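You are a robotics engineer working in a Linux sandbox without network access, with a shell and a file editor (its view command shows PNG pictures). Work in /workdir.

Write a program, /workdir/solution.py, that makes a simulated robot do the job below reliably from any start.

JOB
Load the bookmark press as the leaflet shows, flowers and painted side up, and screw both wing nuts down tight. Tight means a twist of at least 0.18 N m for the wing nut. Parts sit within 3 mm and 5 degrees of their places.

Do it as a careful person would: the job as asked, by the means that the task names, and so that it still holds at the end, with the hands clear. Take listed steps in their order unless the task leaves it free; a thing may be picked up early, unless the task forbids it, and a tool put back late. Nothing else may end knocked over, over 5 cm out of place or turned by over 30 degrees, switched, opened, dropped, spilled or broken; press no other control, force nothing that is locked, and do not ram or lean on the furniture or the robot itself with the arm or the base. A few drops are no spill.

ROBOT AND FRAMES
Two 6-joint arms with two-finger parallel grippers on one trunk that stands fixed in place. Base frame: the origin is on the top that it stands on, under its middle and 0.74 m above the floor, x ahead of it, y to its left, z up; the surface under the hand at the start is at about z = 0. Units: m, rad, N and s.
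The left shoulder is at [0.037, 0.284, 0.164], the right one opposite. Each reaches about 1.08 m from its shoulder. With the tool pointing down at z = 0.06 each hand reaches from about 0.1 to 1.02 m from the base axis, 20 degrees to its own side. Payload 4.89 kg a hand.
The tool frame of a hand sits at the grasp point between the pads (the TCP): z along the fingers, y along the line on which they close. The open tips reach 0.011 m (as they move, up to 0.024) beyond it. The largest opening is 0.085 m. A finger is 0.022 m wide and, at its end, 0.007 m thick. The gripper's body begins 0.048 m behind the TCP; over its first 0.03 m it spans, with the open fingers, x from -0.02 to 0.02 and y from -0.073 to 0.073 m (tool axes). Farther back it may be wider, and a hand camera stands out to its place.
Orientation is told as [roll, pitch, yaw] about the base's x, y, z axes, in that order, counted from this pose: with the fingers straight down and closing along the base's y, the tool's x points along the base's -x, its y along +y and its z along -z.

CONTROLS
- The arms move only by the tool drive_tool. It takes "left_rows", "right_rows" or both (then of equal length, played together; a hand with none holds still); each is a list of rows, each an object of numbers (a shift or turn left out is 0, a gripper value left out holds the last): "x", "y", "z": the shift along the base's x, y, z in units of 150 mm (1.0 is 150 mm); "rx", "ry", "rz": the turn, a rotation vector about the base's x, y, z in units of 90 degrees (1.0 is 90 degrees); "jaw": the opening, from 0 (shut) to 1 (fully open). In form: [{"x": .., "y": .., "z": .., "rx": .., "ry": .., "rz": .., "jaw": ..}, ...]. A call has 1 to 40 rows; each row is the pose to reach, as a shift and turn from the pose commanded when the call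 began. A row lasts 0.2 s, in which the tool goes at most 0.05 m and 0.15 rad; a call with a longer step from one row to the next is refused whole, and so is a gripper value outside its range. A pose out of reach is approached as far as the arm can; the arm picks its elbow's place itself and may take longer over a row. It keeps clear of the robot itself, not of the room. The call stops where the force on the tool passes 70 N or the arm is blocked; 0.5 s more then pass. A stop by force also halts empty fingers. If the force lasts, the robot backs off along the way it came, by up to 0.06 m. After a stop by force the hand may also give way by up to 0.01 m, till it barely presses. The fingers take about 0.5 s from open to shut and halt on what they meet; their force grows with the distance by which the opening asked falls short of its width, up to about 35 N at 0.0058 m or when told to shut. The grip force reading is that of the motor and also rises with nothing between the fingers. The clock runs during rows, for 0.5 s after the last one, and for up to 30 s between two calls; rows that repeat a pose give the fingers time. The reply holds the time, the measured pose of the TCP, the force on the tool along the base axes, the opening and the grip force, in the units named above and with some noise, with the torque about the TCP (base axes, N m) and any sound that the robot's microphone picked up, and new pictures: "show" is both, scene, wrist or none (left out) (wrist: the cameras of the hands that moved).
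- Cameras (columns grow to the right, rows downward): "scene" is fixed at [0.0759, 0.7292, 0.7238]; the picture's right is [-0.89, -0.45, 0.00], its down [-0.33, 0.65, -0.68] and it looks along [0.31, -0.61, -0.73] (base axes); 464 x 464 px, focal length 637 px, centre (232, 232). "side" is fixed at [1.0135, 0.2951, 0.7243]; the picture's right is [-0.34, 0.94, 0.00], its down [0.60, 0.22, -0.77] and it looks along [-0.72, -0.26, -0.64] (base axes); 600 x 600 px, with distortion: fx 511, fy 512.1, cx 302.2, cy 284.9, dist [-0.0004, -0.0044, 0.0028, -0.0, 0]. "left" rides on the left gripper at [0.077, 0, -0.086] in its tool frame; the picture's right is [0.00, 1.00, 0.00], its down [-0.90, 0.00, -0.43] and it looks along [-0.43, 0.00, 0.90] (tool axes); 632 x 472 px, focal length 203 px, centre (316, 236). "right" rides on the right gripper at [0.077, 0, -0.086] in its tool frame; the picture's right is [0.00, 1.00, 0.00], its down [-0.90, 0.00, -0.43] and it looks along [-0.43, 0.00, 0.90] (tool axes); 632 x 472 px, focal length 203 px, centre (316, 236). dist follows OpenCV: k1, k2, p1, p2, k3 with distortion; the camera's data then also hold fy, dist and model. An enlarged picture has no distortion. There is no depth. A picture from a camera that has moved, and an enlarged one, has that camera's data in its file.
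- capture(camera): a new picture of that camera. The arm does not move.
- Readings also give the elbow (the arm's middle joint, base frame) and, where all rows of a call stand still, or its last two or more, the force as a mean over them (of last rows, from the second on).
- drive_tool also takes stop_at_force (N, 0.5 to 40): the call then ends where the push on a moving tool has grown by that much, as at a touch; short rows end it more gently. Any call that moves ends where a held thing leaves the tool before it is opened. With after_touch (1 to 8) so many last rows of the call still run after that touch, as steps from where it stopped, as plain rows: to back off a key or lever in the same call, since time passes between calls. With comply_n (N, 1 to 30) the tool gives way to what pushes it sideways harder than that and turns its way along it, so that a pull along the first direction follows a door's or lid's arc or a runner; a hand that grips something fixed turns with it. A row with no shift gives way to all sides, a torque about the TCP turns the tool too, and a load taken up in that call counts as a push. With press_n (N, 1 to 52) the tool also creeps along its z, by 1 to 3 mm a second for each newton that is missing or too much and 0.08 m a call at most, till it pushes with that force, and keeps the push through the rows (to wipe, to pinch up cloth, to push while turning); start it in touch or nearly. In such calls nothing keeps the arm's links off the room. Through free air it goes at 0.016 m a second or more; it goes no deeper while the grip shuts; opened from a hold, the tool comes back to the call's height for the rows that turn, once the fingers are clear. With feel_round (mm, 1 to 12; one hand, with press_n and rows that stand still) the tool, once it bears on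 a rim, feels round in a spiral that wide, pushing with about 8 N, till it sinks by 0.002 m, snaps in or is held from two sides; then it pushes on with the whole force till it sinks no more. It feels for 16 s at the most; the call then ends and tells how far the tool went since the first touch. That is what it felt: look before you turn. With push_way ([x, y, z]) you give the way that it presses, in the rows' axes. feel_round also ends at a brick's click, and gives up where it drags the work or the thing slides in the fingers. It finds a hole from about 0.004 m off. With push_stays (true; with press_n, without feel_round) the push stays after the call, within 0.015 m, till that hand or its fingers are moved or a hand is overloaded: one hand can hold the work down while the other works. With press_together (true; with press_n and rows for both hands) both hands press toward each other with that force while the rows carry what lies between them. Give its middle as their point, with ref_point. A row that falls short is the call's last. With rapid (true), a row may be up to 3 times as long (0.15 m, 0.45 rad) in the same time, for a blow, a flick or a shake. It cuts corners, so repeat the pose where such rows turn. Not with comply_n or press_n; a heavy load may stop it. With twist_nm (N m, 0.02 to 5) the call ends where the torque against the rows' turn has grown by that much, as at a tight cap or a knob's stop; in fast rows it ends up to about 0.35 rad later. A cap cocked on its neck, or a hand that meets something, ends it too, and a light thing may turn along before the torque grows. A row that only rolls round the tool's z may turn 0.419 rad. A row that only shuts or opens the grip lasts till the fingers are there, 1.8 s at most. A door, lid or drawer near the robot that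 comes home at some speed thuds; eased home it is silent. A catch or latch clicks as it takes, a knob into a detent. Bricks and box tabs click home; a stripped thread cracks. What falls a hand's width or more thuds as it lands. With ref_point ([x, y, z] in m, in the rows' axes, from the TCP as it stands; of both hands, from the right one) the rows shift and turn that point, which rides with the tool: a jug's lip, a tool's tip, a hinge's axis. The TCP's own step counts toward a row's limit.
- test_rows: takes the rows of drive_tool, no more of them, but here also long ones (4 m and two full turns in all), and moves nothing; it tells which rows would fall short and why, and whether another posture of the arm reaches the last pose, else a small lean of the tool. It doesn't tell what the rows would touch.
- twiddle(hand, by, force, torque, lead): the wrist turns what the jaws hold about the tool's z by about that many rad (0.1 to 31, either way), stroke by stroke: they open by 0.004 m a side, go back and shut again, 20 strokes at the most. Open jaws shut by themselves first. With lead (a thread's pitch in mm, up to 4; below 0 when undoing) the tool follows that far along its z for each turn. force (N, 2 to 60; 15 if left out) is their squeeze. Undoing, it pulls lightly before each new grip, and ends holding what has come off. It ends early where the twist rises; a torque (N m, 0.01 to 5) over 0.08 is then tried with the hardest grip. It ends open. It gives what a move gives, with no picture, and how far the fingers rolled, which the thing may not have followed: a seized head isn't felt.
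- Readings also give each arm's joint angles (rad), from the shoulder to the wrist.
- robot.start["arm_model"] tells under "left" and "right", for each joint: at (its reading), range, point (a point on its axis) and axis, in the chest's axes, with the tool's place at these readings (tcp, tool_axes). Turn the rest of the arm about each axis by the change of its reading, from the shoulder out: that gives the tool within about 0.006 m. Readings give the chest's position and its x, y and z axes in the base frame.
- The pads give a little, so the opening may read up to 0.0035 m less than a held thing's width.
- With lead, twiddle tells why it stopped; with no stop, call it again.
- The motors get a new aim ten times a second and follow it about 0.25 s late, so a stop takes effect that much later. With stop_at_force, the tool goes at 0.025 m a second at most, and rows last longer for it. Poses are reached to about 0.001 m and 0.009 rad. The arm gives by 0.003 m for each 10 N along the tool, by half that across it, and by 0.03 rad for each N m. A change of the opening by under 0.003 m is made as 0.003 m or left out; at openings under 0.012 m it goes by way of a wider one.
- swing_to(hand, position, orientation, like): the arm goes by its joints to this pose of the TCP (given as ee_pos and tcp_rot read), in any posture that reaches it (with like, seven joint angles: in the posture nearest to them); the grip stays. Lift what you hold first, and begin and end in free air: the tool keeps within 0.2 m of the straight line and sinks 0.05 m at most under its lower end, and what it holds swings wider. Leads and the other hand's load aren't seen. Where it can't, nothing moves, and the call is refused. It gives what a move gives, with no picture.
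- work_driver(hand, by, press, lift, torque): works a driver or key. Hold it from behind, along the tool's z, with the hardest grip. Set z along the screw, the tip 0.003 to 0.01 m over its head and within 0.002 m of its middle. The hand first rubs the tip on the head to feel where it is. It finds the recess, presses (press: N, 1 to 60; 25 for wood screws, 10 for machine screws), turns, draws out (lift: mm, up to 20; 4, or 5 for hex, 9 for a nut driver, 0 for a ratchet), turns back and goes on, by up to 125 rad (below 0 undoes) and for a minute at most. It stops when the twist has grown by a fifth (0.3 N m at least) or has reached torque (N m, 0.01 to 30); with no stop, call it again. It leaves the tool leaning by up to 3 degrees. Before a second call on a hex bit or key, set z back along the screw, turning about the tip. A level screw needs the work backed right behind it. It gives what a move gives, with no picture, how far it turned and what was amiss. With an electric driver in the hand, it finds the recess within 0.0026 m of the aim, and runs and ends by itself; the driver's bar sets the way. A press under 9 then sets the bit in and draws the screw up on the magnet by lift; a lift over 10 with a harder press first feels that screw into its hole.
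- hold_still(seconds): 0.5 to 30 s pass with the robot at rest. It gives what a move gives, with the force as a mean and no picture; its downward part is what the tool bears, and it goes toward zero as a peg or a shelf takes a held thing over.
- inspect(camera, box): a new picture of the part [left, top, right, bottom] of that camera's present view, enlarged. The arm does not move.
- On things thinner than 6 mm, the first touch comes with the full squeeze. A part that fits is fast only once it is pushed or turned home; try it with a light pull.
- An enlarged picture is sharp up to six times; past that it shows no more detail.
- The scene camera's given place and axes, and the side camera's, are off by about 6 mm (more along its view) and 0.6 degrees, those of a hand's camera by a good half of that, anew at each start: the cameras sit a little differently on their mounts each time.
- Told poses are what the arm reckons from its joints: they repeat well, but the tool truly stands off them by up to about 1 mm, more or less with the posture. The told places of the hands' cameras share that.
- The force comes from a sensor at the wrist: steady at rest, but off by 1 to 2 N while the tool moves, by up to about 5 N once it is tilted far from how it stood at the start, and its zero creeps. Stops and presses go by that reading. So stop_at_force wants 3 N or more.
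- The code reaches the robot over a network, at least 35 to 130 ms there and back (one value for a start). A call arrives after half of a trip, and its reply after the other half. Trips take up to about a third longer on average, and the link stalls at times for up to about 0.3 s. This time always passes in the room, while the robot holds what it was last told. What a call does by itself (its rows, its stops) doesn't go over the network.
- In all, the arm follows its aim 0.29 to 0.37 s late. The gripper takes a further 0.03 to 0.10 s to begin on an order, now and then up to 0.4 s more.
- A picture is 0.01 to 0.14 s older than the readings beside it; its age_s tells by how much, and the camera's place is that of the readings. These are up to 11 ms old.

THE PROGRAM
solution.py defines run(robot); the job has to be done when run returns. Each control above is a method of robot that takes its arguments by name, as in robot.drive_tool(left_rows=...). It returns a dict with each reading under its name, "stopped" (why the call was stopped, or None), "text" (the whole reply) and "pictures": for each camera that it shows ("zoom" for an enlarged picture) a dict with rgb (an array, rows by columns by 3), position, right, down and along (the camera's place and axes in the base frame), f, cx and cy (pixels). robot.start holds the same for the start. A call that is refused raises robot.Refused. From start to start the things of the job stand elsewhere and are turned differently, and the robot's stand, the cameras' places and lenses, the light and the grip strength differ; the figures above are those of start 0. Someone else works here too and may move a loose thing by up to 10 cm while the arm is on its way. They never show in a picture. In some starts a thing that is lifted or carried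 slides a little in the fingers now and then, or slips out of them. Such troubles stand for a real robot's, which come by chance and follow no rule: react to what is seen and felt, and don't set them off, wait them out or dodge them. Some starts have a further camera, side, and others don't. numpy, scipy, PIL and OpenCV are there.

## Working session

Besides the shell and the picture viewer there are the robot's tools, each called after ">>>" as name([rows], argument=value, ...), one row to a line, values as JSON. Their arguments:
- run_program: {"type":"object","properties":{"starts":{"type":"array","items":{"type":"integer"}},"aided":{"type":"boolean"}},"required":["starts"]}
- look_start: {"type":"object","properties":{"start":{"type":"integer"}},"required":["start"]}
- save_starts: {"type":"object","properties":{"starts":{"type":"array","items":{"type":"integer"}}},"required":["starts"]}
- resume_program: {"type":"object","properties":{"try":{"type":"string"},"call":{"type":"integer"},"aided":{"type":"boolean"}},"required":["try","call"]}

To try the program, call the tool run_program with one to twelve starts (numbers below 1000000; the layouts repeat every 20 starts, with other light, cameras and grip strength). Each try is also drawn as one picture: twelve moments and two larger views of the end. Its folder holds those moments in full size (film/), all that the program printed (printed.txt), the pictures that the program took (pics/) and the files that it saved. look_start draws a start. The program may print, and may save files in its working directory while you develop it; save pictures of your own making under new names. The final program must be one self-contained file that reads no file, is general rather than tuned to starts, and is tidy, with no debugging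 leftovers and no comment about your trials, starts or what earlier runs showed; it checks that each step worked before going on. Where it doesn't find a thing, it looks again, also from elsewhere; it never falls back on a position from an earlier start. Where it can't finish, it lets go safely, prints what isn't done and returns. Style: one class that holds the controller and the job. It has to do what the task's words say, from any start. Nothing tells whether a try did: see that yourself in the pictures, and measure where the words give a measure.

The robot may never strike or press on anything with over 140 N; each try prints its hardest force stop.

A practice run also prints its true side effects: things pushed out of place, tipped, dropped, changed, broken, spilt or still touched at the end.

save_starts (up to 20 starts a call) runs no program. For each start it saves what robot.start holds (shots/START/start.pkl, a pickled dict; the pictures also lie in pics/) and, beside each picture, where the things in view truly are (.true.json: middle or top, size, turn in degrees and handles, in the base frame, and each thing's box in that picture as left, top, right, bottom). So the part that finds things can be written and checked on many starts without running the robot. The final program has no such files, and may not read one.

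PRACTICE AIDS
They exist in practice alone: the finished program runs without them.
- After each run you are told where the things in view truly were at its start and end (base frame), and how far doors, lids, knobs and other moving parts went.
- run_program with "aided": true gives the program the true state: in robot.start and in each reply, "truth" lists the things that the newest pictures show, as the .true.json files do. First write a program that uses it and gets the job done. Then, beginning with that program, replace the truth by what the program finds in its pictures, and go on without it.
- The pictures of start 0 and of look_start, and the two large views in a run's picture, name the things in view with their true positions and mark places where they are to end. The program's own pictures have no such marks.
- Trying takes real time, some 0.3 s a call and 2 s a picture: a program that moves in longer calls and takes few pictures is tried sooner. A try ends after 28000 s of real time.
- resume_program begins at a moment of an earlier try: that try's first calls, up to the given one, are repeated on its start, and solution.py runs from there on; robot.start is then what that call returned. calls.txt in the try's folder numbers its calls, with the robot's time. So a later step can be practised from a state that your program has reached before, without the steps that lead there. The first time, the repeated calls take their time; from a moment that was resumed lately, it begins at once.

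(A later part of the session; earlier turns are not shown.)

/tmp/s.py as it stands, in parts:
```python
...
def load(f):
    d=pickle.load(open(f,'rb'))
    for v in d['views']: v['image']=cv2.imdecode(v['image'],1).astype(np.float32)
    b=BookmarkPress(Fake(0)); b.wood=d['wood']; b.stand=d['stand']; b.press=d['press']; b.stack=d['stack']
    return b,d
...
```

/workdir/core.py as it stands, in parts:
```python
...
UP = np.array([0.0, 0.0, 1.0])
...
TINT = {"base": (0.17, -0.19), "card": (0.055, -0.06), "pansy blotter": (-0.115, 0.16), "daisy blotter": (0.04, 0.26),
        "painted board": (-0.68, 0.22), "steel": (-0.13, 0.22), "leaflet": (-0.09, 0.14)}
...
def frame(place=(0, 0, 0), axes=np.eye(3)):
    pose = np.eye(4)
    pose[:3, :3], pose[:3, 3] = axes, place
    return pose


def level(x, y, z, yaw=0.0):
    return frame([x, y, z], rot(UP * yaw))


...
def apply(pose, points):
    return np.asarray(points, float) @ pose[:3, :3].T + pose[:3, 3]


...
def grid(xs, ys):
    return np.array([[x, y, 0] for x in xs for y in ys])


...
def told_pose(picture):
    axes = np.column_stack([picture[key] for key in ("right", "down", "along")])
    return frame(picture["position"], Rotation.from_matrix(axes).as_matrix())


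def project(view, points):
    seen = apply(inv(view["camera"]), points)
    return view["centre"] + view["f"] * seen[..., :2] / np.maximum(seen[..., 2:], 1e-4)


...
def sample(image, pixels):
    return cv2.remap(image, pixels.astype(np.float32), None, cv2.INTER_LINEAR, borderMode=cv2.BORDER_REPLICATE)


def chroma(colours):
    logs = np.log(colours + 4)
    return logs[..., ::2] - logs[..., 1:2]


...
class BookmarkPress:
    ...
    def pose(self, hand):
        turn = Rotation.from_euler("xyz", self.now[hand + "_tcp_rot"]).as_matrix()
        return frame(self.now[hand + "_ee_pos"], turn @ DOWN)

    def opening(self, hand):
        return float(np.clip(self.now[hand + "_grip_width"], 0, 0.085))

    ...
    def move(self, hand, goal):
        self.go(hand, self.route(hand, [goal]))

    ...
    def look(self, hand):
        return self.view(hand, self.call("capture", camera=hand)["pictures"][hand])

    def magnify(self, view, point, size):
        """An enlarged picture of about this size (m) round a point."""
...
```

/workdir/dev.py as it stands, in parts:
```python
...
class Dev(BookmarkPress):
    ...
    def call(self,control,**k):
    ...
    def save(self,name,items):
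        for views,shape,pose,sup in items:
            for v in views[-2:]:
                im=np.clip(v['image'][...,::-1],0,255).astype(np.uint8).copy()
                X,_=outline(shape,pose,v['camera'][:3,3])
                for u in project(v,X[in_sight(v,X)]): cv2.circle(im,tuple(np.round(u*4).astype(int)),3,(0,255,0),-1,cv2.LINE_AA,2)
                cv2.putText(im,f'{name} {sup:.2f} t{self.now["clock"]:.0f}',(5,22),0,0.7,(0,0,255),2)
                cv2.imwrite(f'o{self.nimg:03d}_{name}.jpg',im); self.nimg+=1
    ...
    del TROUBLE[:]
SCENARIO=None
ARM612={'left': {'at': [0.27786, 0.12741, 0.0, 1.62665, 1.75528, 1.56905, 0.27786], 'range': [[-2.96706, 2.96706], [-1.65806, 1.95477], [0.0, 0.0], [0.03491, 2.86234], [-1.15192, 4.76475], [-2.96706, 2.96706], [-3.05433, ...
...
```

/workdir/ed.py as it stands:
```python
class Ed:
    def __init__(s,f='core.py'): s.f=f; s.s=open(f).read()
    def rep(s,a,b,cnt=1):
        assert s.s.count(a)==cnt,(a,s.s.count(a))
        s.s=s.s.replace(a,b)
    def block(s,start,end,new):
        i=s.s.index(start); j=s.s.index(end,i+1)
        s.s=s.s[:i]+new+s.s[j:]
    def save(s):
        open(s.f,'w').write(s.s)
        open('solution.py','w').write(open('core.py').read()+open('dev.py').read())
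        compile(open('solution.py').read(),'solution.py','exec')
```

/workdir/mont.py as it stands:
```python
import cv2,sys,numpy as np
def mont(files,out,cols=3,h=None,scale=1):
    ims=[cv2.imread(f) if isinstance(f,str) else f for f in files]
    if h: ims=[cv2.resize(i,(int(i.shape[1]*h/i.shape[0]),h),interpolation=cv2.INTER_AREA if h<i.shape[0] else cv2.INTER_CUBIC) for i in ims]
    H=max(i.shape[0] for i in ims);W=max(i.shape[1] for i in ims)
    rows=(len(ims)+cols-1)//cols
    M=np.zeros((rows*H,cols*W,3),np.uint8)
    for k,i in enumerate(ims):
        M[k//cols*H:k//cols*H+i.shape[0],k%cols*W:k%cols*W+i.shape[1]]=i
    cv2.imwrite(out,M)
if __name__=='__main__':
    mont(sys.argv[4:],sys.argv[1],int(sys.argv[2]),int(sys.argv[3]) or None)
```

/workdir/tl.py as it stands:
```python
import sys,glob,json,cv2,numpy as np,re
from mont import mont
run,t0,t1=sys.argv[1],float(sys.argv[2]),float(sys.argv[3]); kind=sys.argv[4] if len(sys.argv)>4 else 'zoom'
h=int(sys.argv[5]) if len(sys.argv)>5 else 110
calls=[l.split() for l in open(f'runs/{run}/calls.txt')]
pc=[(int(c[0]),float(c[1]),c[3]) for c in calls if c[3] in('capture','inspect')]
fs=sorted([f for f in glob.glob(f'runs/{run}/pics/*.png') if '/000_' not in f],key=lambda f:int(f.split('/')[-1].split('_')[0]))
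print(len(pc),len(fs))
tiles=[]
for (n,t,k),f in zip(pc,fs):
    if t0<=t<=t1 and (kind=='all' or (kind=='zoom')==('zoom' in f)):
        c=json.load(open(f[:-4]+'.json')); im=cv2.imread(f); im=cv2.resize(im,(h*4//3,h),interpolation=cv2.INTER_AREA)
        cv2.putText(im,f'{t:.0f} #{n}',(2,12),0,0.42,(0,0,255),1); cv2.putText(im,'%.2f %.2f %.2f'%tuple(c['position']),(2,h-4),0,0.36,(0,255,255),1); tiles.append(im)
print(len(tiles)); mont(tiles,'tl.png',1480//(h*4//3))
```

```bash
cd /workdir && cmp core.py v/core_070.py && echo same && cat lg.py && python3 lg.py 071_start801 495 720 210 | head -120
```

```text
same
import sys,re
f,a,b=sys.argv[1],float(sys.argv[2]),float(sys.argv[3]); w=int(sys.argv[4]) if len(sys.argv)>4 else 150
t=0
for l in open(f'runs/{f}/log.txt'):
    m=re.match(r'\s*(?:\. |!!! )?(\d+\.\d) ',l)
    if m: t=float(m.group(1))
    if a<=t<=b: print(l.rstrip().strip()[:w])
. 507.7 {'stop_at_force': 3} row 12 (left hand): F by as muc [0.0994, 0.2266, 0.0247] -0.705 F [0.8, -0.9, 0.8] Mz -0.03 w 0.0403 []
HOLD 0.0324 36.3 4.2
-> best_nut  ([102.3 224.9 100.7 h-132.2 t91.0] 0.6907) [0.69, 0.69, 0.49, 0.48]
-> see_held_nut  [-10.1 0.0 16.5 h-88.3 t68.7] [0.69, 0.69, 0.49, 0.48]
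-> take_nut  (left [-10.1 0.0 16.5 h-88.3 t68.7])
513.0 set_down left [-10.1 0.0 16.5 h-88.3 t68.7]
. 520.1 {'stop_at_force': 3} row 13 (left hand): F by as muc [0.3054, 0.3981, 0.0345] -1.569 F [0.8, -0.7, 0.6] Mz 0.0 w 0.0324 []
522.9 find_nut
522.9 examine [0.3056 0.393  0.017 ] ((0 0) (180 0) (30 0) (30 -19) (30 19) (30 -40))
TRUTH wing nut (0.304, 0.393, 0.016) 179.0 90
see_board [0.56, 0.56, 0.35] ['[280.1 358.9 -0.0 h-0.5 t0.0]', '[296.0 -255.8 -0.0 h3.7 t0.0]']
-> best_nut  ([303.9 392.5 15.9 h178.9 t90.1] 0.5782) [0.58, 0.56, 0.5, 0.49]
-> examine  ([303.9 392.5 15.9 h178.9 t90.1] 0.5782)
-> find_nut  [303.9 392.5 15.8 h178.9 t90.1]
532.2 take_nut [303.9 392.5 15.8 h178.9 t90.1]
pinches 16 [(39, 90), (63, 100), (71, 90), (71, 90)] roll -19
-> best_nut  ([303.7 392.5 15.6 h179.0 t90.6] 0.6598) [0.66, 0.65]
. 549.8 {'stop_at_force': 3}  [0.3038, 0.3992, 0.0322] -1.585 F [0.4, 0.1, 1.4] Mz -0.02 w 0.04 []
HOLD 0.0317 35.7 4.4
-> best_nut  ([303.3 392.0 102.8 h179.5 t90.7] 0.6894) [0.69, 0.69, 0.48, 0.46]
-> see_held_nut  [-6.8 -0.0 16.8 h-90.2 t89.5] [0.69, 0.69, 0.48, 0.46]
-> take_nut  (left [-6.8 -0.0 16.8 h-90.2 t89.5])
554.2 set_down left [-6.8 -0.0 16.8 h-90.2 t89.5]
. 563.8 {'stop_at_force': 3} row 14 (left hand): the held thing left the tool [0.319, 0.4435, 0.0303] 0.002 F [1.1, -1.9, -1.3] Mz -0.24 w 0.0056 []
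!!! 563.8 set_down the left hand does not hold its part
567.7 fasten
567.7 find_nut
567.7 examine [0.3057 0.4435 0.017 ] ((0 0) (180 0) (30 0) (30 -19) (30 19) (30 -40))
TRUTH wing nut (0.332, 0.442, 0.018) 174.0 0
see_board [0.56, 0.56, 0.45] ['[280.2 359.0 -0.0 h-0.5 t0.0]', '[296.0 -255.8 -0.0 h3.7 t0.0]']
-> best_nut  ([325.7 442.2 6.3 h78.5 t86.8] 0.2551) [0.26, 0.25, 0.25, 0.25]
-> examine  ([325.7 442.2 6.3 h78.5 t86.8] 0.2551)
PRESS 619.0 [301.8 62.4 0.0 h67.6 t0.0] 0.57 0.4
-> steel_spots  ([0.332  0.4456 0.01  ] [ 0.368  -0.0824  0.01  ] [0.461  0.2296 0.01  ] [ 0.086  -0.3704  0.01  ] [0.086  0.4816 0.01  ] [0.089  0.3706 0.01  ])
619.0 examine [0.332  0.4456 0.01  ] ((0 0) (180 0) (30 0) (30 -19) (30 19) (30 -40))
see_board [0.58, 0.58, 0.44] ['[280.1 359.0 -0.0 h-0.5 t0.0]', '[296.0 -255.8 -0.0 h3.7 t0.0]']
-> best_nut  ([331.6 441.6 18.7 h173.1 t1.4] 0.516) [0.52, 0.51, 0.51, 0.51]
-> examine  ([331.6 441.6 18.7 h173.1 t1.4] 0.516)
635.5 examine [ 0.368  -0.0824  0.01  ] ((0 0) (180 0) (30 0) (30 -19) (30 19) (30 -40))
see_board [0.61, 0.61, 0.22] ['[280.1 359.0 -0.0 h-0.5 t0.0]', '[295.6 -255.7 -0.0 h3.7 t0.0]']
-> best_nut  ([369.5 -80.6 7.4 h98.6 t88.5] 0.5602) [0.56, 0.56, 0.56, 0.56]
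-> examine  ([369.5 -80.6 7.4 h98.6 t88.5] 0.5602)
-> find_nut  [369.5 -80.6 7.0 h98.6 t88.5]
650.3 take_nut [369.5 -80.6 7.0 h98.6 t88.5]
pinches 32 [(17, 111), (20, 101), (27, 91), (52, 126)] roll 0
-> best_nut  ([369.3 -80.6 7.3 h98.4 t89.6] 0.6271) [0.63, 0.62]
. 667.9 {'stop_at_force': 3} row 11 (right hand): F by as mu [0.3805, -0.0793, 0.0253] -2.988 F [0.3, 0.4, 0.7] Mz 0.01 w 0.04 []
HOLD 0.0324 37.3 4.3
-> best_nut  ([369.2 -80.5 100.8 h98.2 t89.8] 0.6319) [0.63, 0.62, 0.45, 0.44]
-> see_held_nut  [-4.0 -0.4 21.5 h-89.2 t110.3] [0.63, 0.62, 0.45, 0.44]
-> take_nut  (right [-4.0 -0.4 21.5 h-89.2 t110.3])
673.3 set_down right [-4.0 -0.4 21.5 h-89.2 t110.3]
. 684.3 {'stop_at_force': 3} row 12 (right hand): F by as mu [0.345, -0.337, 0.0302] 0.003 F [-2.1, 1.2, -0.1] Mz 0.13 w 0.0324 []
687.1 find_nut
687.1 examine [ 0.326  -0.3371  0.017 ] ((0 0) (180 0) (30 0) (30 -19) (30 19) (30 -40))
TRUTH wing nut (0.326, -0.337, 0.018) -90.0 0
see_board [0.64, 0.64, 0.49, 0.25] ['[280.1 359.0 -0.0 h-0.5 t0.0]', '[295.9 -255.3 -0.0 h3.7 t0.0]']
-> best_nut  ([326.0 -336.8 18.9 h87.3 t2.3] 0.5024) [0.5, 0.47, 0.47, 0.44]
-> examine  ([326.0 -336.8 18.9 h87.3 t2.3] 0.5024)
-> find_nut  [326.0 -336.8 18.2 h87.3 t2.3]
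698.2 take_nut [326.0 -336.8 18.2 h87.3 t2.3]
pinches 36 [(-97, 178), (-97, 178), (-67, 178), (-67, 178)] roll 1
-> best_nut  ([326.0 -337.2 18.3 h89.2 t1.3] 0.6434) [0.64, 0.63]
. 713.4 {'stop_at_force': 3}  [0.3262, -0.3377, 0.0406] -0.049 F [0.1, -0.8, 0.8] Mz 0.01 w 0.0403 []
HOLD 0.0324 36.6 4.2
-> best_nut  ([325.5 -338.6 96.7 h89.6 t1.2] 0.683) [0.68, 0.68, 0.43, 0.4]
-> see_held_nut  [0.3 -0.3 22.4 h87.6 t178.8] [0.68, 0.68, 0.43, 0.4]
-> take_nut  (right [0.3 -0.3 22.4 h87.6 t178.8])
717.6 start_thread right [0.3 -0.3 22.4 h87.6 t178.8]
-> stroke_start  1.658
-> best_nut  ([272.2 -9.6 107.9 h-172.6 t0.3] 0.6009) [0.6, 0.6, 0.39, 0.38]
-> see_held_nut  [0.3 -0.3 22.4 h87.9 t179.5] [0.6, 0.6, 0.39, 0.38]
-> see_bolt  [ 0.2727 -0.0104  0.063 ] [0.6, 0.59]
```

```bash
cd /workdir && python3 lg.py 071_start804 735 960 200 | head -90
```

```text
. 736.3 {'stop_at_force': 4}  [0.3753, 0.0838, 0.0711] -0.934 F [0.4, 0.2, 0.4] Mz 0.01 w 0.056 []
. 738.3 {'stop_at_force': 6}  [0.3756, 0.0834, 0.0596] -0.942 F [0.0, 0.2, 0.1] Mz 0.02 w 0.056 []
TRUTH corrugated card (0.369, 0.091, 0.044) -54.0 0
-> see_bolt  [0.3239 0.1537 0.063 ] [0.64, 0.64, 0.57]
TRUTH corrugated card (0.369, 0.091, 0.04) -54.0 0
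TINT seated card [(46, 0.012, 0.02, 0.0)]
-> see_bolt  [0.3241 0.1536 0.063 ] [0.56, 0.55, 0.53]
-> see_bolt  [0.4163 0.0278 0.063 ] [0.51, 0.5, 0.42]
-> seated  True
741.9 lay painted board
741.9 find_sheet painted board
-> find_slabs painted board (([383.2 -149.9 30.6 h-3.4 t0.1] 0.7167)) [0.77, 0.72, 0.71, 0.67]
TINT spot_sheet painted board [(46, 0.031, 0.819, 0.65), (46, 0.016, 0.849, 0.65)]
spot [383.2 -150.0 31.0 h-3.4 t0.0] 0.72
-> find_sheet  [383.2 -150.0 31.0 h-3.4 t0.0]
754.6 take_sheet painted board [383.2 -150.0 31.0 h-3.4 t0.0]
-> find_slabs painted board (([383.3 -150.0 30.9 h-3.4 t0.1] 0.8672)) [0.87]
. 769.6 {'stop_at_force': 3}  [0.3913, -0.1506, 0.0337] -0.053 F [-0.7, 0.5, -0.1] Mz 0.0 w 0.0641 []
HOLD 0.056 20.8 3.7
-> take_sheet  (right [8.2 0.3 4.8 h-179.7 t179.6])
774.5 slip_on right painted board [8.2 0.3 4.8 h-179.7 t179.6]
-> see_held_sheet  [8.3 0.1 8.1 h-179.9 t178.4] [0.8, 0.74]
-> see_bolt  [0.3221 0.1537 0.063 ] [0.66, 0.61, 0.31]
-> see_bolt  [0.4145 0.029  0.063 ] [0.65, 0.39]
-> see_held_sheet  [8.3 0.1 8.1 h-179.9 t178.5] [0.77, 0.72]
. 790.4 {'stop_at_force': 4}  [0.373, 0.0851, 0.0745] -0.934 F [-0.5, 0.0, -0.4] Mz -0.01 w 0.056 []
. 792.6 {'stop_at_force': 6}  [0.3744, 0.0846, 0.0646] -0.933 F [-0.4, 0.2, -0.5] Mz 0.0 w 0.056 []
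TRUTH painted press board (0.369, 0.091, 0.051) -54.0 0
-> see_bolt  [0.3227 0.1543 0.063 ] [0.71, 0.38]
TRUTH painted press board (0.369, 0.091, 0.048) -54.0 0
TINT seated painted board [(46, 0.01, 0.919, 0.61)]
!!! 796.2 lay the painted board does not lie on the stack
798.7 lay painted board
TINT seated painted board [(46, 0.009, 0.939, 0.59)]
800.1 find_sheet painted board
-> find_slabs painted board (([371.0 93.1 32.9 h-53.1 t10.7] 0.4991)) [0.52, 0.51, 0.5, 0.46]
-> find_slabs painted board (([370.2 90.5 53.3 h-53.8 t0.1] 0.7021)) [0.7, 0.7, 0.64, 0.6]
TINT spot_sheet painted board [(46, 0.004, 0.845, 0.63), (46, 0.018, 0.818, 0.63)]
spot [370.2 90.5 53.3 h-53.8 t0.1] 0.7
-> find_sheet  [370.2 90.5 53.3 h-53.8 t0.1]
813.1 take_sheet painted board [370.2 90.5 53.3 h-53.8 t0.1]
-> find_slabs painted board (([370.0 90.8 53.3 h-53.8 t0.5] 0.6769)) [0.68]
. 825.1 {'stop_at_force': 3}  [0.3746, 0.0843, 0.0567] -0.939 F [0.6, 0.2, 0.6] Mz 0.01 w 0.0641 []
HOLD 0.056 21.3 3.2
-> take_sheet  (left [8.1 0.1 4.9 h180.0 t179.8])
829.5 slip_on left painted board [8.1 0.1 4.9 h180.0 t179.8]
-> see_held_sheet  [8.0 -0.1 4.6 h-180.0 t179.7] [0.75, 0.72]
-> see_bolt  [0.324  0.1537 0.063 ] [0.65, 0.36]
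-> see_bolt  [0.4161 0.028  0.063 ] [0.63, 0.5, 0.48]
TRUTH corrugated card (0.369, 0.092, 0.069) -54.0 0
-> see_held_sheet  [8.0 -0.1 4.6 h-180.0 t179.5] [0.78, 0.72]
. 846.5 {'stop_at_force': 4}  [0.3746, 0.0839, 0.0722] -0.937 F [0.4, 0.1, -1.3] Mz 0.01 w 0.056 []
. 848.4 {'stop_at_force': 6}  [0.3752, 0.0847, 0.0634] -0.938 F [0.6, 0.0, -0.5] Mz 0.03 w 0.056 []
TRUTH corrugated card (0.37, 0.091, 0.044) -54.0 1
TRUTH painted press board (0.37, 0.091, 0.052) -54.0 1
-> see_bolt  [0.3238 0.1538 0.063 ] [0.66, 0.65]
TRUTH corrugated card (0.37, 0.091, 0.04) -54.0 0
TRUTH painted press board (0.37, 0.091, 0.048) -54.0 0
TINT seated painted board [(46, 0.018, 0.89, 0.61)]
!!! 852.4 lay the painted board does not lie on the stack
854.9 lay painted board
TINT seated painted board [(46, 0.013, 0.86, 0.61)]
-> see_bolt  [0.3238 0.1538 0.063 ] [0.61, 0.61, 0.41]
-> see_bolt  [0.4161 0.0282 0.063 ] [0.56, 0.56, 0.42]
-> seated  True
856.4 fasten
856.4 find_nut
PRESS 896.5 [369.3 91.4 0.0 h-53.7 t0.0] 0.53 0.38
-> steel_spots  ([0.173  0.2276 0.01  ] [ 0.167  -0.1774  0.01  ] [0.086  0.4826 0.01  ] [ 0.086  -0.3694  0.01  ] [ 0.086  -0.4804  0.01  ] [0.368  0.0926 0.064 ])
896.5 examine [0.173  0.2276 0.01  ] ((0 0) (180 0) (30 0) (30 -19) (30 19) (30 -40))
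-> best_nut  ([171.7 223.7 6.2 h10.2 t90.2] 0.6121) [0.61, 0.61, 0.61, 0.61]
-> examine  ([171.7 223.7 6.2 h10.2 t90.2] 0.6121)
-> find_nut  [171.7 223.7 6.8 h10.2 t90.2]
912.5 take_nut [171.7 223.7 6.8 h10.2 t90.2]
pinches 36 [(16, 110), (22, 100), (29, 90), (48, 140)] roll -1
-> best_nut  ([171.6 223.7 6.8 h10.6 t90.5] 0.5681) [0.57, 0.57]
. 927.9 {'stop_at_force': 3} row 13 (left hand): F by as muc [0.1732, 0.215, 0.0248] 1.752 F [1.1, 0.0, 0.4] Mz 0.06 w 0.04 []
HOLD 0.032 20.6 4.4
-> best_nut  ([171.3 223.4 101.8 h10.4 t90.5] 0.6064) [0.61, 0.59, 0.42, 0.41]
-> see_held_nut  [-1.5 -0.1 20.2 h-90.0 t109.7] [0.61, 0.59, 0.42, 0.41]
-> take_nut  (left [-1.5 -0.1 20.2 h-90.0 t109.7])
933.5 set_down left [-1.5 -0.1 20.2 h-90.0 t109.7]
. 943.4 {'stop_at_force': 3} row 14 (left hand): F by as muc [0.4003, 0.419, 0.0263] 0.009 F [0.5, -0.8, 2.5] Mz -0.17 w 0.032 []
946.4 find_nut
946.4 examine [0.3813 0.4191 0.017 ] ((0 0) (180 0) (30 0) (30 -19) (30 19) (30 -40))
TRUTH wing nut (0.381, 0.419, 0.018) -90.0 0
see_board [0.67, 0.67, 0.5, 0.22] ['[355.5 335.6 -0.0 h-0.0 t0.0]', '[345.3 -231.7 -0.0 h-3.4 t0.0]']
-> best_nut  ([381.6 419.3 18.1 h90.3 t0.9] 0.555) [0.55, 0.55, 0.55, 0.38]
-> examine  ([381.6 419.3 18.1 h90.3 t0.9] 0.555)
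-> find_nut  [381.6 419.3 18.0 h90.3 t0.9]
```

```bash
cd /workdir && python3 tl.py 071_start804 794 857 cap 330; grep -n "see_press\|PRESS" runs/071_start804/log.txt | tail -8; sed -n 425,446p runs/070_start801/calls.txt | tr '\n' ';'
```

```text
271 271
10
144:   PRESS 66.0 [368.6 92.4 0.0 h-53.8 t0.0] 0.0 0.0
145:   PRESS 110.0 [369.2 92.1 0.0 h-53.7 t0.0] 0.0 0.0
201:     PRESS 284.4 [369.4 92.2 0.0 h-53.8 t0.0] 0.0 0.0
212:     PRESS 307.9 [369.3 91.9 0.0 h-53.8 t0.0] 0.0 0.0
226:     PRESS 359.8 [370.1 91.0 0.0 h-53.6 t0.0] 0.58 0.37
460:     PRESS 896.5 [369.3 91.4 0.0 h-53.7 t0.0] 0.53 0.38
547:     PRESS 1210.0 [369.7 91.4 0.0 h-54.2 t0.0] 0.53 0.41
425 548.5 s test_rows;426 552.4 s drive_tool;427 552.4 s capture;428 552.5 s inspect;429 555.3 s test_rows;430 556.8 s drive_tool;431 562.1 s drive_tool;432 562.1 s capture;433 562.2 s inspect;434 563.3 s drive_tool;435 564.4 s drive_tool;436 565.5 s drive_tool;437 566.6 s drive_tool;438 569.5 s drive_tool;439 570.7 s drive_tool;440 573.5 s drive_tool;441 574.7 s drive_tool;442 576.0 s drive_tool;443 577.1 s drive_tool;444 578.2 s drive_tool;445 579.5 s drive_tool;446 579.6 s test_rows;
```

View /workdir/tl.png

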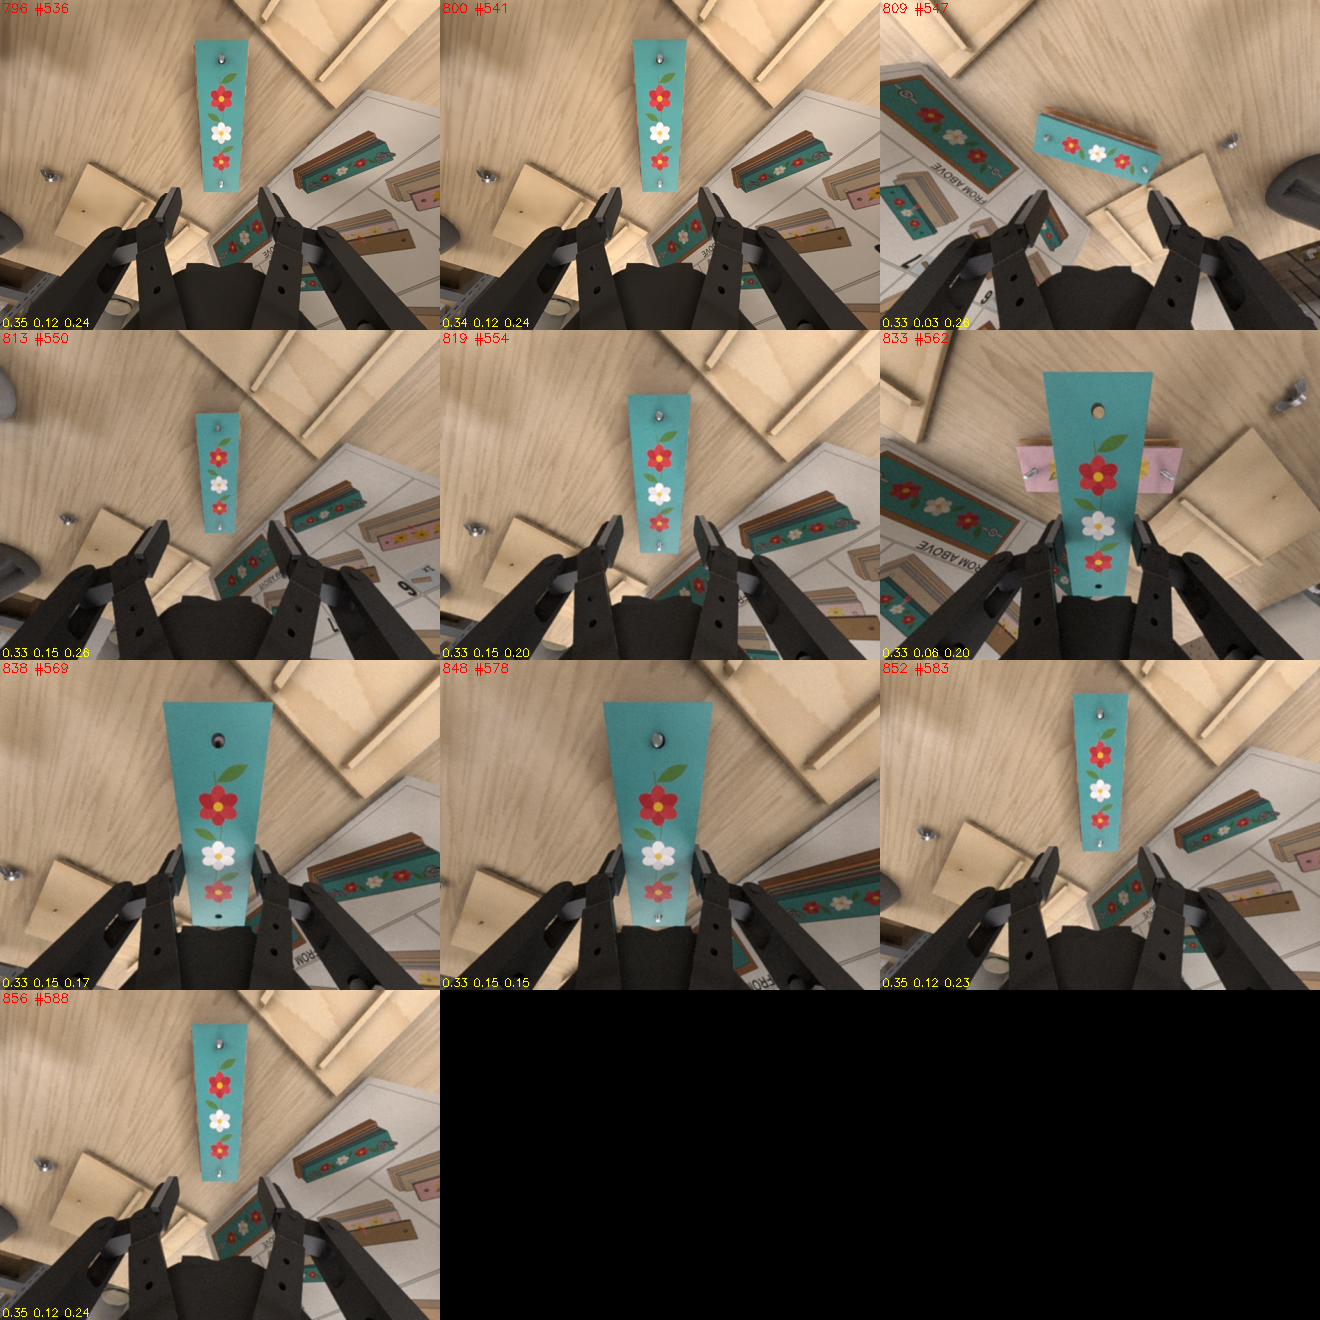

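```bash
cd /workdir && cat > t_corner.py <<'EOF'
import glob,json,cv2,numpy as np,core as C
run='071_start804'
calls=[l.split() for l in open(f'runs/{run}/calls.txt')]
pc=[(int(c[0]),float(c[1]),c[3]) for c in calls if c[3] in('capture','inspect')]
fs=sorted([f for f in glob.glob(f'runs/{run}/pics/*.png') if '/000_' not in f],key=lambda f:int(f.split('/')[-1].split('_')[0]))
for (n,t,k),f in zip(pc,fs):
    if n in (536,541,583,588):
        c=json.load(open(f[:-4]+'.json')); im=cv2.imread(f)[...,::-1].astype('f4')
        v=dict(camera=C.told_pose(c),f=c['f'],centre=np.array([c['cx'],c['cy']])-.5,image=im,solids=[])
        top=C.level(0.3695,0.0915,0.054,-54*C.DEG)
        col=lambda P:np.median(C.chroma(C.sample(im,C.project(v,P)[None])[0]),0)
        mid=col(C.apply(top,C.grid(np.linspace(-.088,.088,23),(-.019,.019))))
        print(n,[ (col(C.apply(top,C.grid(x*np.linspace(.06,.085,8),(y*.015,y*.018))))-mid).round(2).tolist() for x in(-1,1) for y in(-1,1)])
print('tolerance',0.035+0.12*np.linalg.norm(C.TINT['painted board']))
EOF
python3 t_corner.py
cat > e1.py <<'EOF'
s=open('dev.py').read()
s=s.replace("SCENARIO=None","""def peek(d):
    h='left'
    def show(tag):
        v=d.look(h); T=[(t['centre'],t['yaw'],t['tilt']) for t in d.now.get('truth',[]) if 'nut' in t['name'] and t['centre'][1]>0.25]
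        d.magnify(v,apply(d.pose(h),[0,0,0.018]),0.06)
        print(tag,d.now[h+'_ee_pos'],d.now[h+'_tcp_rot'],d.now[h+'_ft_force'],d.now[h+'_grip_width'],d.now[h+'_grasp_force'],T)
    show('start')
    if BACK: d.move(h,d.pose(h)@frame(-BACK*UP)); show('back')
    for o in np.arange(0.006,d.opening(h)-0.003,0.0034)[::-1][:5]:
        d.call('drive_tool',left_rows=[{'jaw':float(o/0.085)}]); show('%.4f'%o)
BACK=0.001
SCENARIO=peek""")
open('dev.py','w').write(s)
from ed import Ed
Ed().save()
EOF
python3 e1.py
```

```text
536 [[-0.05000000074505806, -0.0], [0.0, -0.009999999776482582], [0.10000000149011612, 0.0], [0.11999999731779099, 0.0]]
541 [[-0.05000000074505806, -0.0], [0.0, -0.009999999776482582], [0.09000000357627869, 0.0], [0.11999999731779099, 0.0]]
583 [[-0.05000000074505806, -0.0], [0.0, -0.009999999776482582], [0.10000000149011612, 0.0], [0.12999999523162842, -0.0]]
588 [[-0.05000000074505806, -0.0], [0.009999999776482582, -0.009999999776482582], [0.10000000149011612, -0.0], [0.11999999731779099, -0.0]]
tolerance 0.12076432824898707
```

>>> resume_program(try="070_start801", call=438, aided=true)

```text
start 801: the program ran to its end; ended at 578 s after 22 calls; force stops 0; side effects: fp left is still touched; picture: runs/072_start801/film.png
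truly, at the start (base frame, m): bookmark press base middle [0.302, 0.061, 0.031], turned -112.0 degrees; corrugated card middle [0.313, 0.275, 0.021], turned 0.0 degrees; pansy blotter middle [0.334, -0.338, 0.022], turned 4.0 degrees; corrugated card middle [0.329, -0.254, 0.021], turned 4.0 degrees; daisy blotter middle [0.314, 0.443, 0.022], turned 0.0 degrees; corrugated card middle [0.314, 0.359, 0.021], turned 0.0 degrees; painted press board middle [0.324, -0.17, 0.025], turned 4.0 degrees; wing nut middle [0.102, 0.225, 0.007], turned -131.0 degrees; wing nut middle [0.37, -0.081, 0.007], turned 98.0 degrees; bookmark press leaflet middle [0.563, 0.036, 0.133], turned -88.0 degrees; pencil sharpener crank middle [0.887, -0.21, 0.119], turned to -0.0 degrees (shut 0.0, open 360.0); brush washer plug middle [0.774, 0.2, 0.06], turned 90.0 degrees; card rest board middle [0.281, 0.359, 0.01], turned -90.0 degrees; brush washer cord middle [0.813, 0.195, 0.009]; paint tube middle [0.89, -0.07, 0.064], turned 80.0 degrees; bud vase middle [0.8, 0.0, 0.067], turned 0.0 degrees
truly, at the end (base frame, m): bookmark press base middle [0.302, 0.061, 0.031], turned -112.0 degrees; corrugated card middle [0.301, 0.061, 0.04], turned 68.0 degrees; pansy blotter middle [0.302, 0.062, 0.026], turned 68.0 degrees; corrugated card middle [0.302, 0.061, 0.022], turned 68.0 degrees; daisy blotter middle [0.301, 0.061, 0.035], turned 68.0 degrees; corrugated card middle [0.302, 0.061, 0.031], turned 68.0 degrees; painted press board middle [0.302, 0.062, 0.048], turned 68.0 degrees; wing nut middle [0.285, 0.376, 0.015], turned -70.0 degrees; wing nut middle [0.37, -0.081, 0.007], turned 98.0 degrees; card rest board middle [0.281, 0.359, 0.009], turned -90.0 degrees; bookmark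 press leaflet middle [0.563, 0.036, 0.133], turned -88.0 degrees
truly, parts that move: pencil sharpener crank turns from 0 (shut) to 360 (open) degrees: -0 at the start, -0 to -0 on the way, -0 at the end
start [0.308, 0.3985, 0.0316] [0.005, 0.0, -1.574] [0.3, 0.3, 1.7] 0.04 0.1 [([0.308, 0.393, 0.015], 180.0, 90)]
back [0.308, 0.3984, 0.0325] [0.007, 0.0, -1.573] [-0.1, 0.1, 0.6] 0.04 0.1 [([0.308, 0.393, 0.016], 180.0, 90)]
0.0366 [0.308, 0.3984, 0.0325] [0.007, 0.0, -1.573] [0.0, 0.2, 0.6] 0.0373 0.0 [([0.308, 0.393, 0.016], 180.0, 90)]
0.0332 [0.308, 0.3984, 0.0325] [0.007, 0.0, -1.574] [0.0, 0.2, 0.6] 0.0331 0.1 [([0.308, 0.393, 0.016], 180.0, 90)]
0.0298 [0.3082, 0.3985, 0.0325] [0.005, 0.0, -1.572] [-0.4, 0.3, 2.1] 0.0301 0.1 [([0.29, 0.375, 0.018], -76.0, 80)]
0.0264 [0.3083, 0.3986, 0.0328] [0.005, 0.0, -1.574] [0.7, 0.8, 2.0] 0.0259 0.1 [([0.29, 0.375, 0.017], -77.0, 83)]
0.0230 [0.3083, 0.3986, 0.0329] [0.005, 0.0, -1.574] [0.7, 0.6, 0.9] 0.0232 0.2 [([0.285, 0.376, 0.015], -70.0, 118)]
```

```bash
cd /workdir && ls runs/072_start801/pics/*zoom*.png | tail -8; python3 -c "
import glob,cv2
from mont import mont
fs=sorted(glob.glob('runs/072_start801/pics/*zoom*.png'),key=lambda f:int(f.split('/')[-1].split('_')[0]))[-7:]
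mont([cv2.resize(cv2.imread(f),(480,360)) for f in fs[:6]],'a.png',3)"; sed -i 's/^BACK=0.001/BACK=0/' dev.py; python3 -c "
from ed import Ed
Ed().save()"
```

```text
runs/072_start801/pics/481_zoom.png
runs/072_start801/pics/484_zoom.png
runs/072_start801/pics/487_zoom.png
runs/072_start801/pics/490_zoom.png
runs/072_start801/pics/493_zoom.png
runs/072_start801/pics/496_zoom.png
runs/072_start801/pics/499_zoom.png
```

View /workdir/a.png

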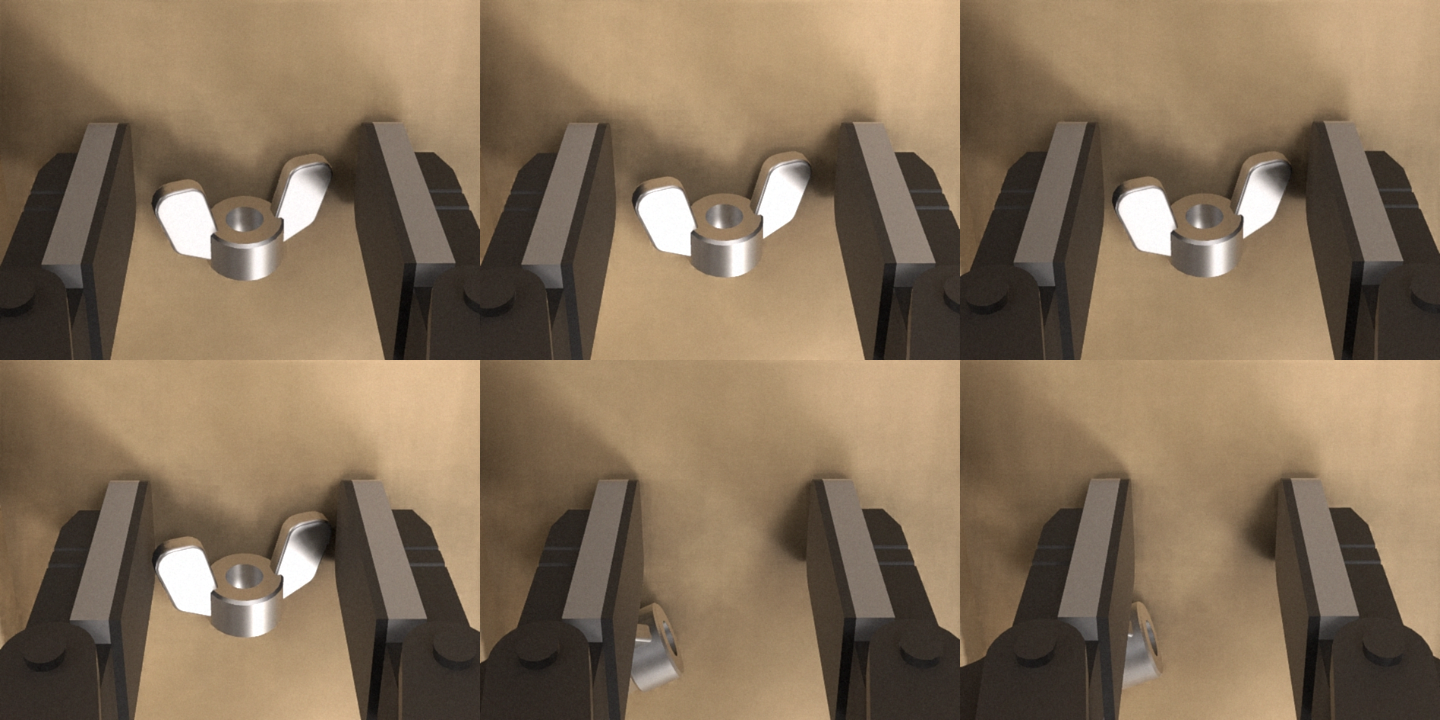

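>>> resume_program(try="070_start801", call=438, aided=true)

```text
start 801: the program ran to its end; ended at 577 s after 19 calls; force stops 0; side effects: fp left is still touched; picture: runs/073_start801/film.png
truly, at the start (base frame, m): bookmark press base middle [0.302, 0.061, 0.031], turned -112.0 degrees; corrugated card middle [0.313, 0.275, 0.021], turned 0.0 degrees; pansy blotter middle [0.334, -0.338, 0.022], turned 4.0 degrees; corrugated card middle [0.329, -0.254, 0.021], turned 4.0 degrees; daisy blotter middle [0.314, 0.443, 0.022], turned 0.0 degrees; corrugated card middle [0.314, 0.359, 0.021], turned 0.0 degrees; painted press board middle [0.324, -0.17, 0.025], turned 4.0 degrees; wing nut middle [0.102, 0.225, 0.007], turned -131.0 degrees; wing nut middle [0.37, -0.081, 0.007], turned 98.0 degrees; bookmark press leaflet middle [0.563, 0.036, 0.133], turned -88.0 degrees; pencil sharpener crank middle [0.887, -0.21, 0.119], turned to -0.0 degrees (shut 0.0, open 360.0); brush washer plug middle [0.774, 0.2, 0.06], turned 90.0 degrees; card rest board middle [0.281, 0.359, 0.01], turned -90.0 degrees; brush washer cord middle [0.813, 0.195, 0.009]; paint tube middle [0.89, -0.07, 0.064], turned 80.0 degrees; bud vase middle [0.8, 0.0, 0.067], turned 0.0 degrees
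truly, at the end (base frame, m): bookmark press base middle [0.302, 0.061, 0.031], turned -112.0 degrees; corrugated card middle [0.301, 0.061, 0.04], turned 68.0 degrees; pansy blotter middle [0.302, 0.062, 0.026], turned 68.0 degrees; corrugated card middle [0.302, 0.061, 0.022], turned 68.0 degrees; daisy blotter middle [0.301, 0.061, 0.035], turned 68.0 degrees; corrugated card middle [0.302, 0.061, 0.031], turned 68.0 degrees; painted press board middle [0.302, 0.062, 0.048], turned 68.0 degrees; wing nut middle [0.323, 0.369, 0.015], turned -125.0 degrees; wing nut middle [0.37, -0.081, 0.007], turned 98.0 degrees; card rest board middle [0.281, 0.359, 0.009], turned -90.0 degrees; bookmark press leaflet middle [0.563, 0.036, 0.133], turned -88.0 degrees
truly, parts that move: pencil sharpener crank turns from 0 (shut) to 360 (open) degrees: -0 at the start, -0 to -0 on the way, -0 at the end
start [0.308, 0.3985, 0.0316] [0.005, 0.0, -1.574] [0.3, 0.3, 1.7] 0.04 0.1 [([0.308, 0.393, 0.015], 180.0, 90)]
0.0366 [0.3081, 0.3986, 0.0319] [0.005, 0.0, -1.574] [1.4, -0.1, 2.1] 0.0373 0.0 [([0.308, 0.393, 0.015], 180.0, 90)]
0.0332 [0.3081, 0.3985, 0.0323] [0.005, 0.0, -1.574] [0.2, 1.0, 2.7] 0.0331 0.3 [([0.308, 0.393, 0.015], 180.0, 90)]
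0.0298 [0.3082, 0.3986, 0.0325] [0.0, 0.0, -1.574] [-0.3, -0.4, 0.8] 0.0301 0.0 [([0.323, 0.369, 0.015], -125.0, 118)]
0.0264 [0.3083, 0.3986, 0.0328] [0.0, 0.0, -1.574] [-0.2, 0.2, 1.5] 0.0259 0.0 [([0.323, 0.369, 0.015], -125.0, 118)]
0.0230 [0.3082, 0.3986, 0.0328] [0.0, 0.0, -1.574] [-0.3, -0.1, 0.9] 0.0232 0.1 [([0.323, 0.369, 0.015], -125.0, 118)]
```

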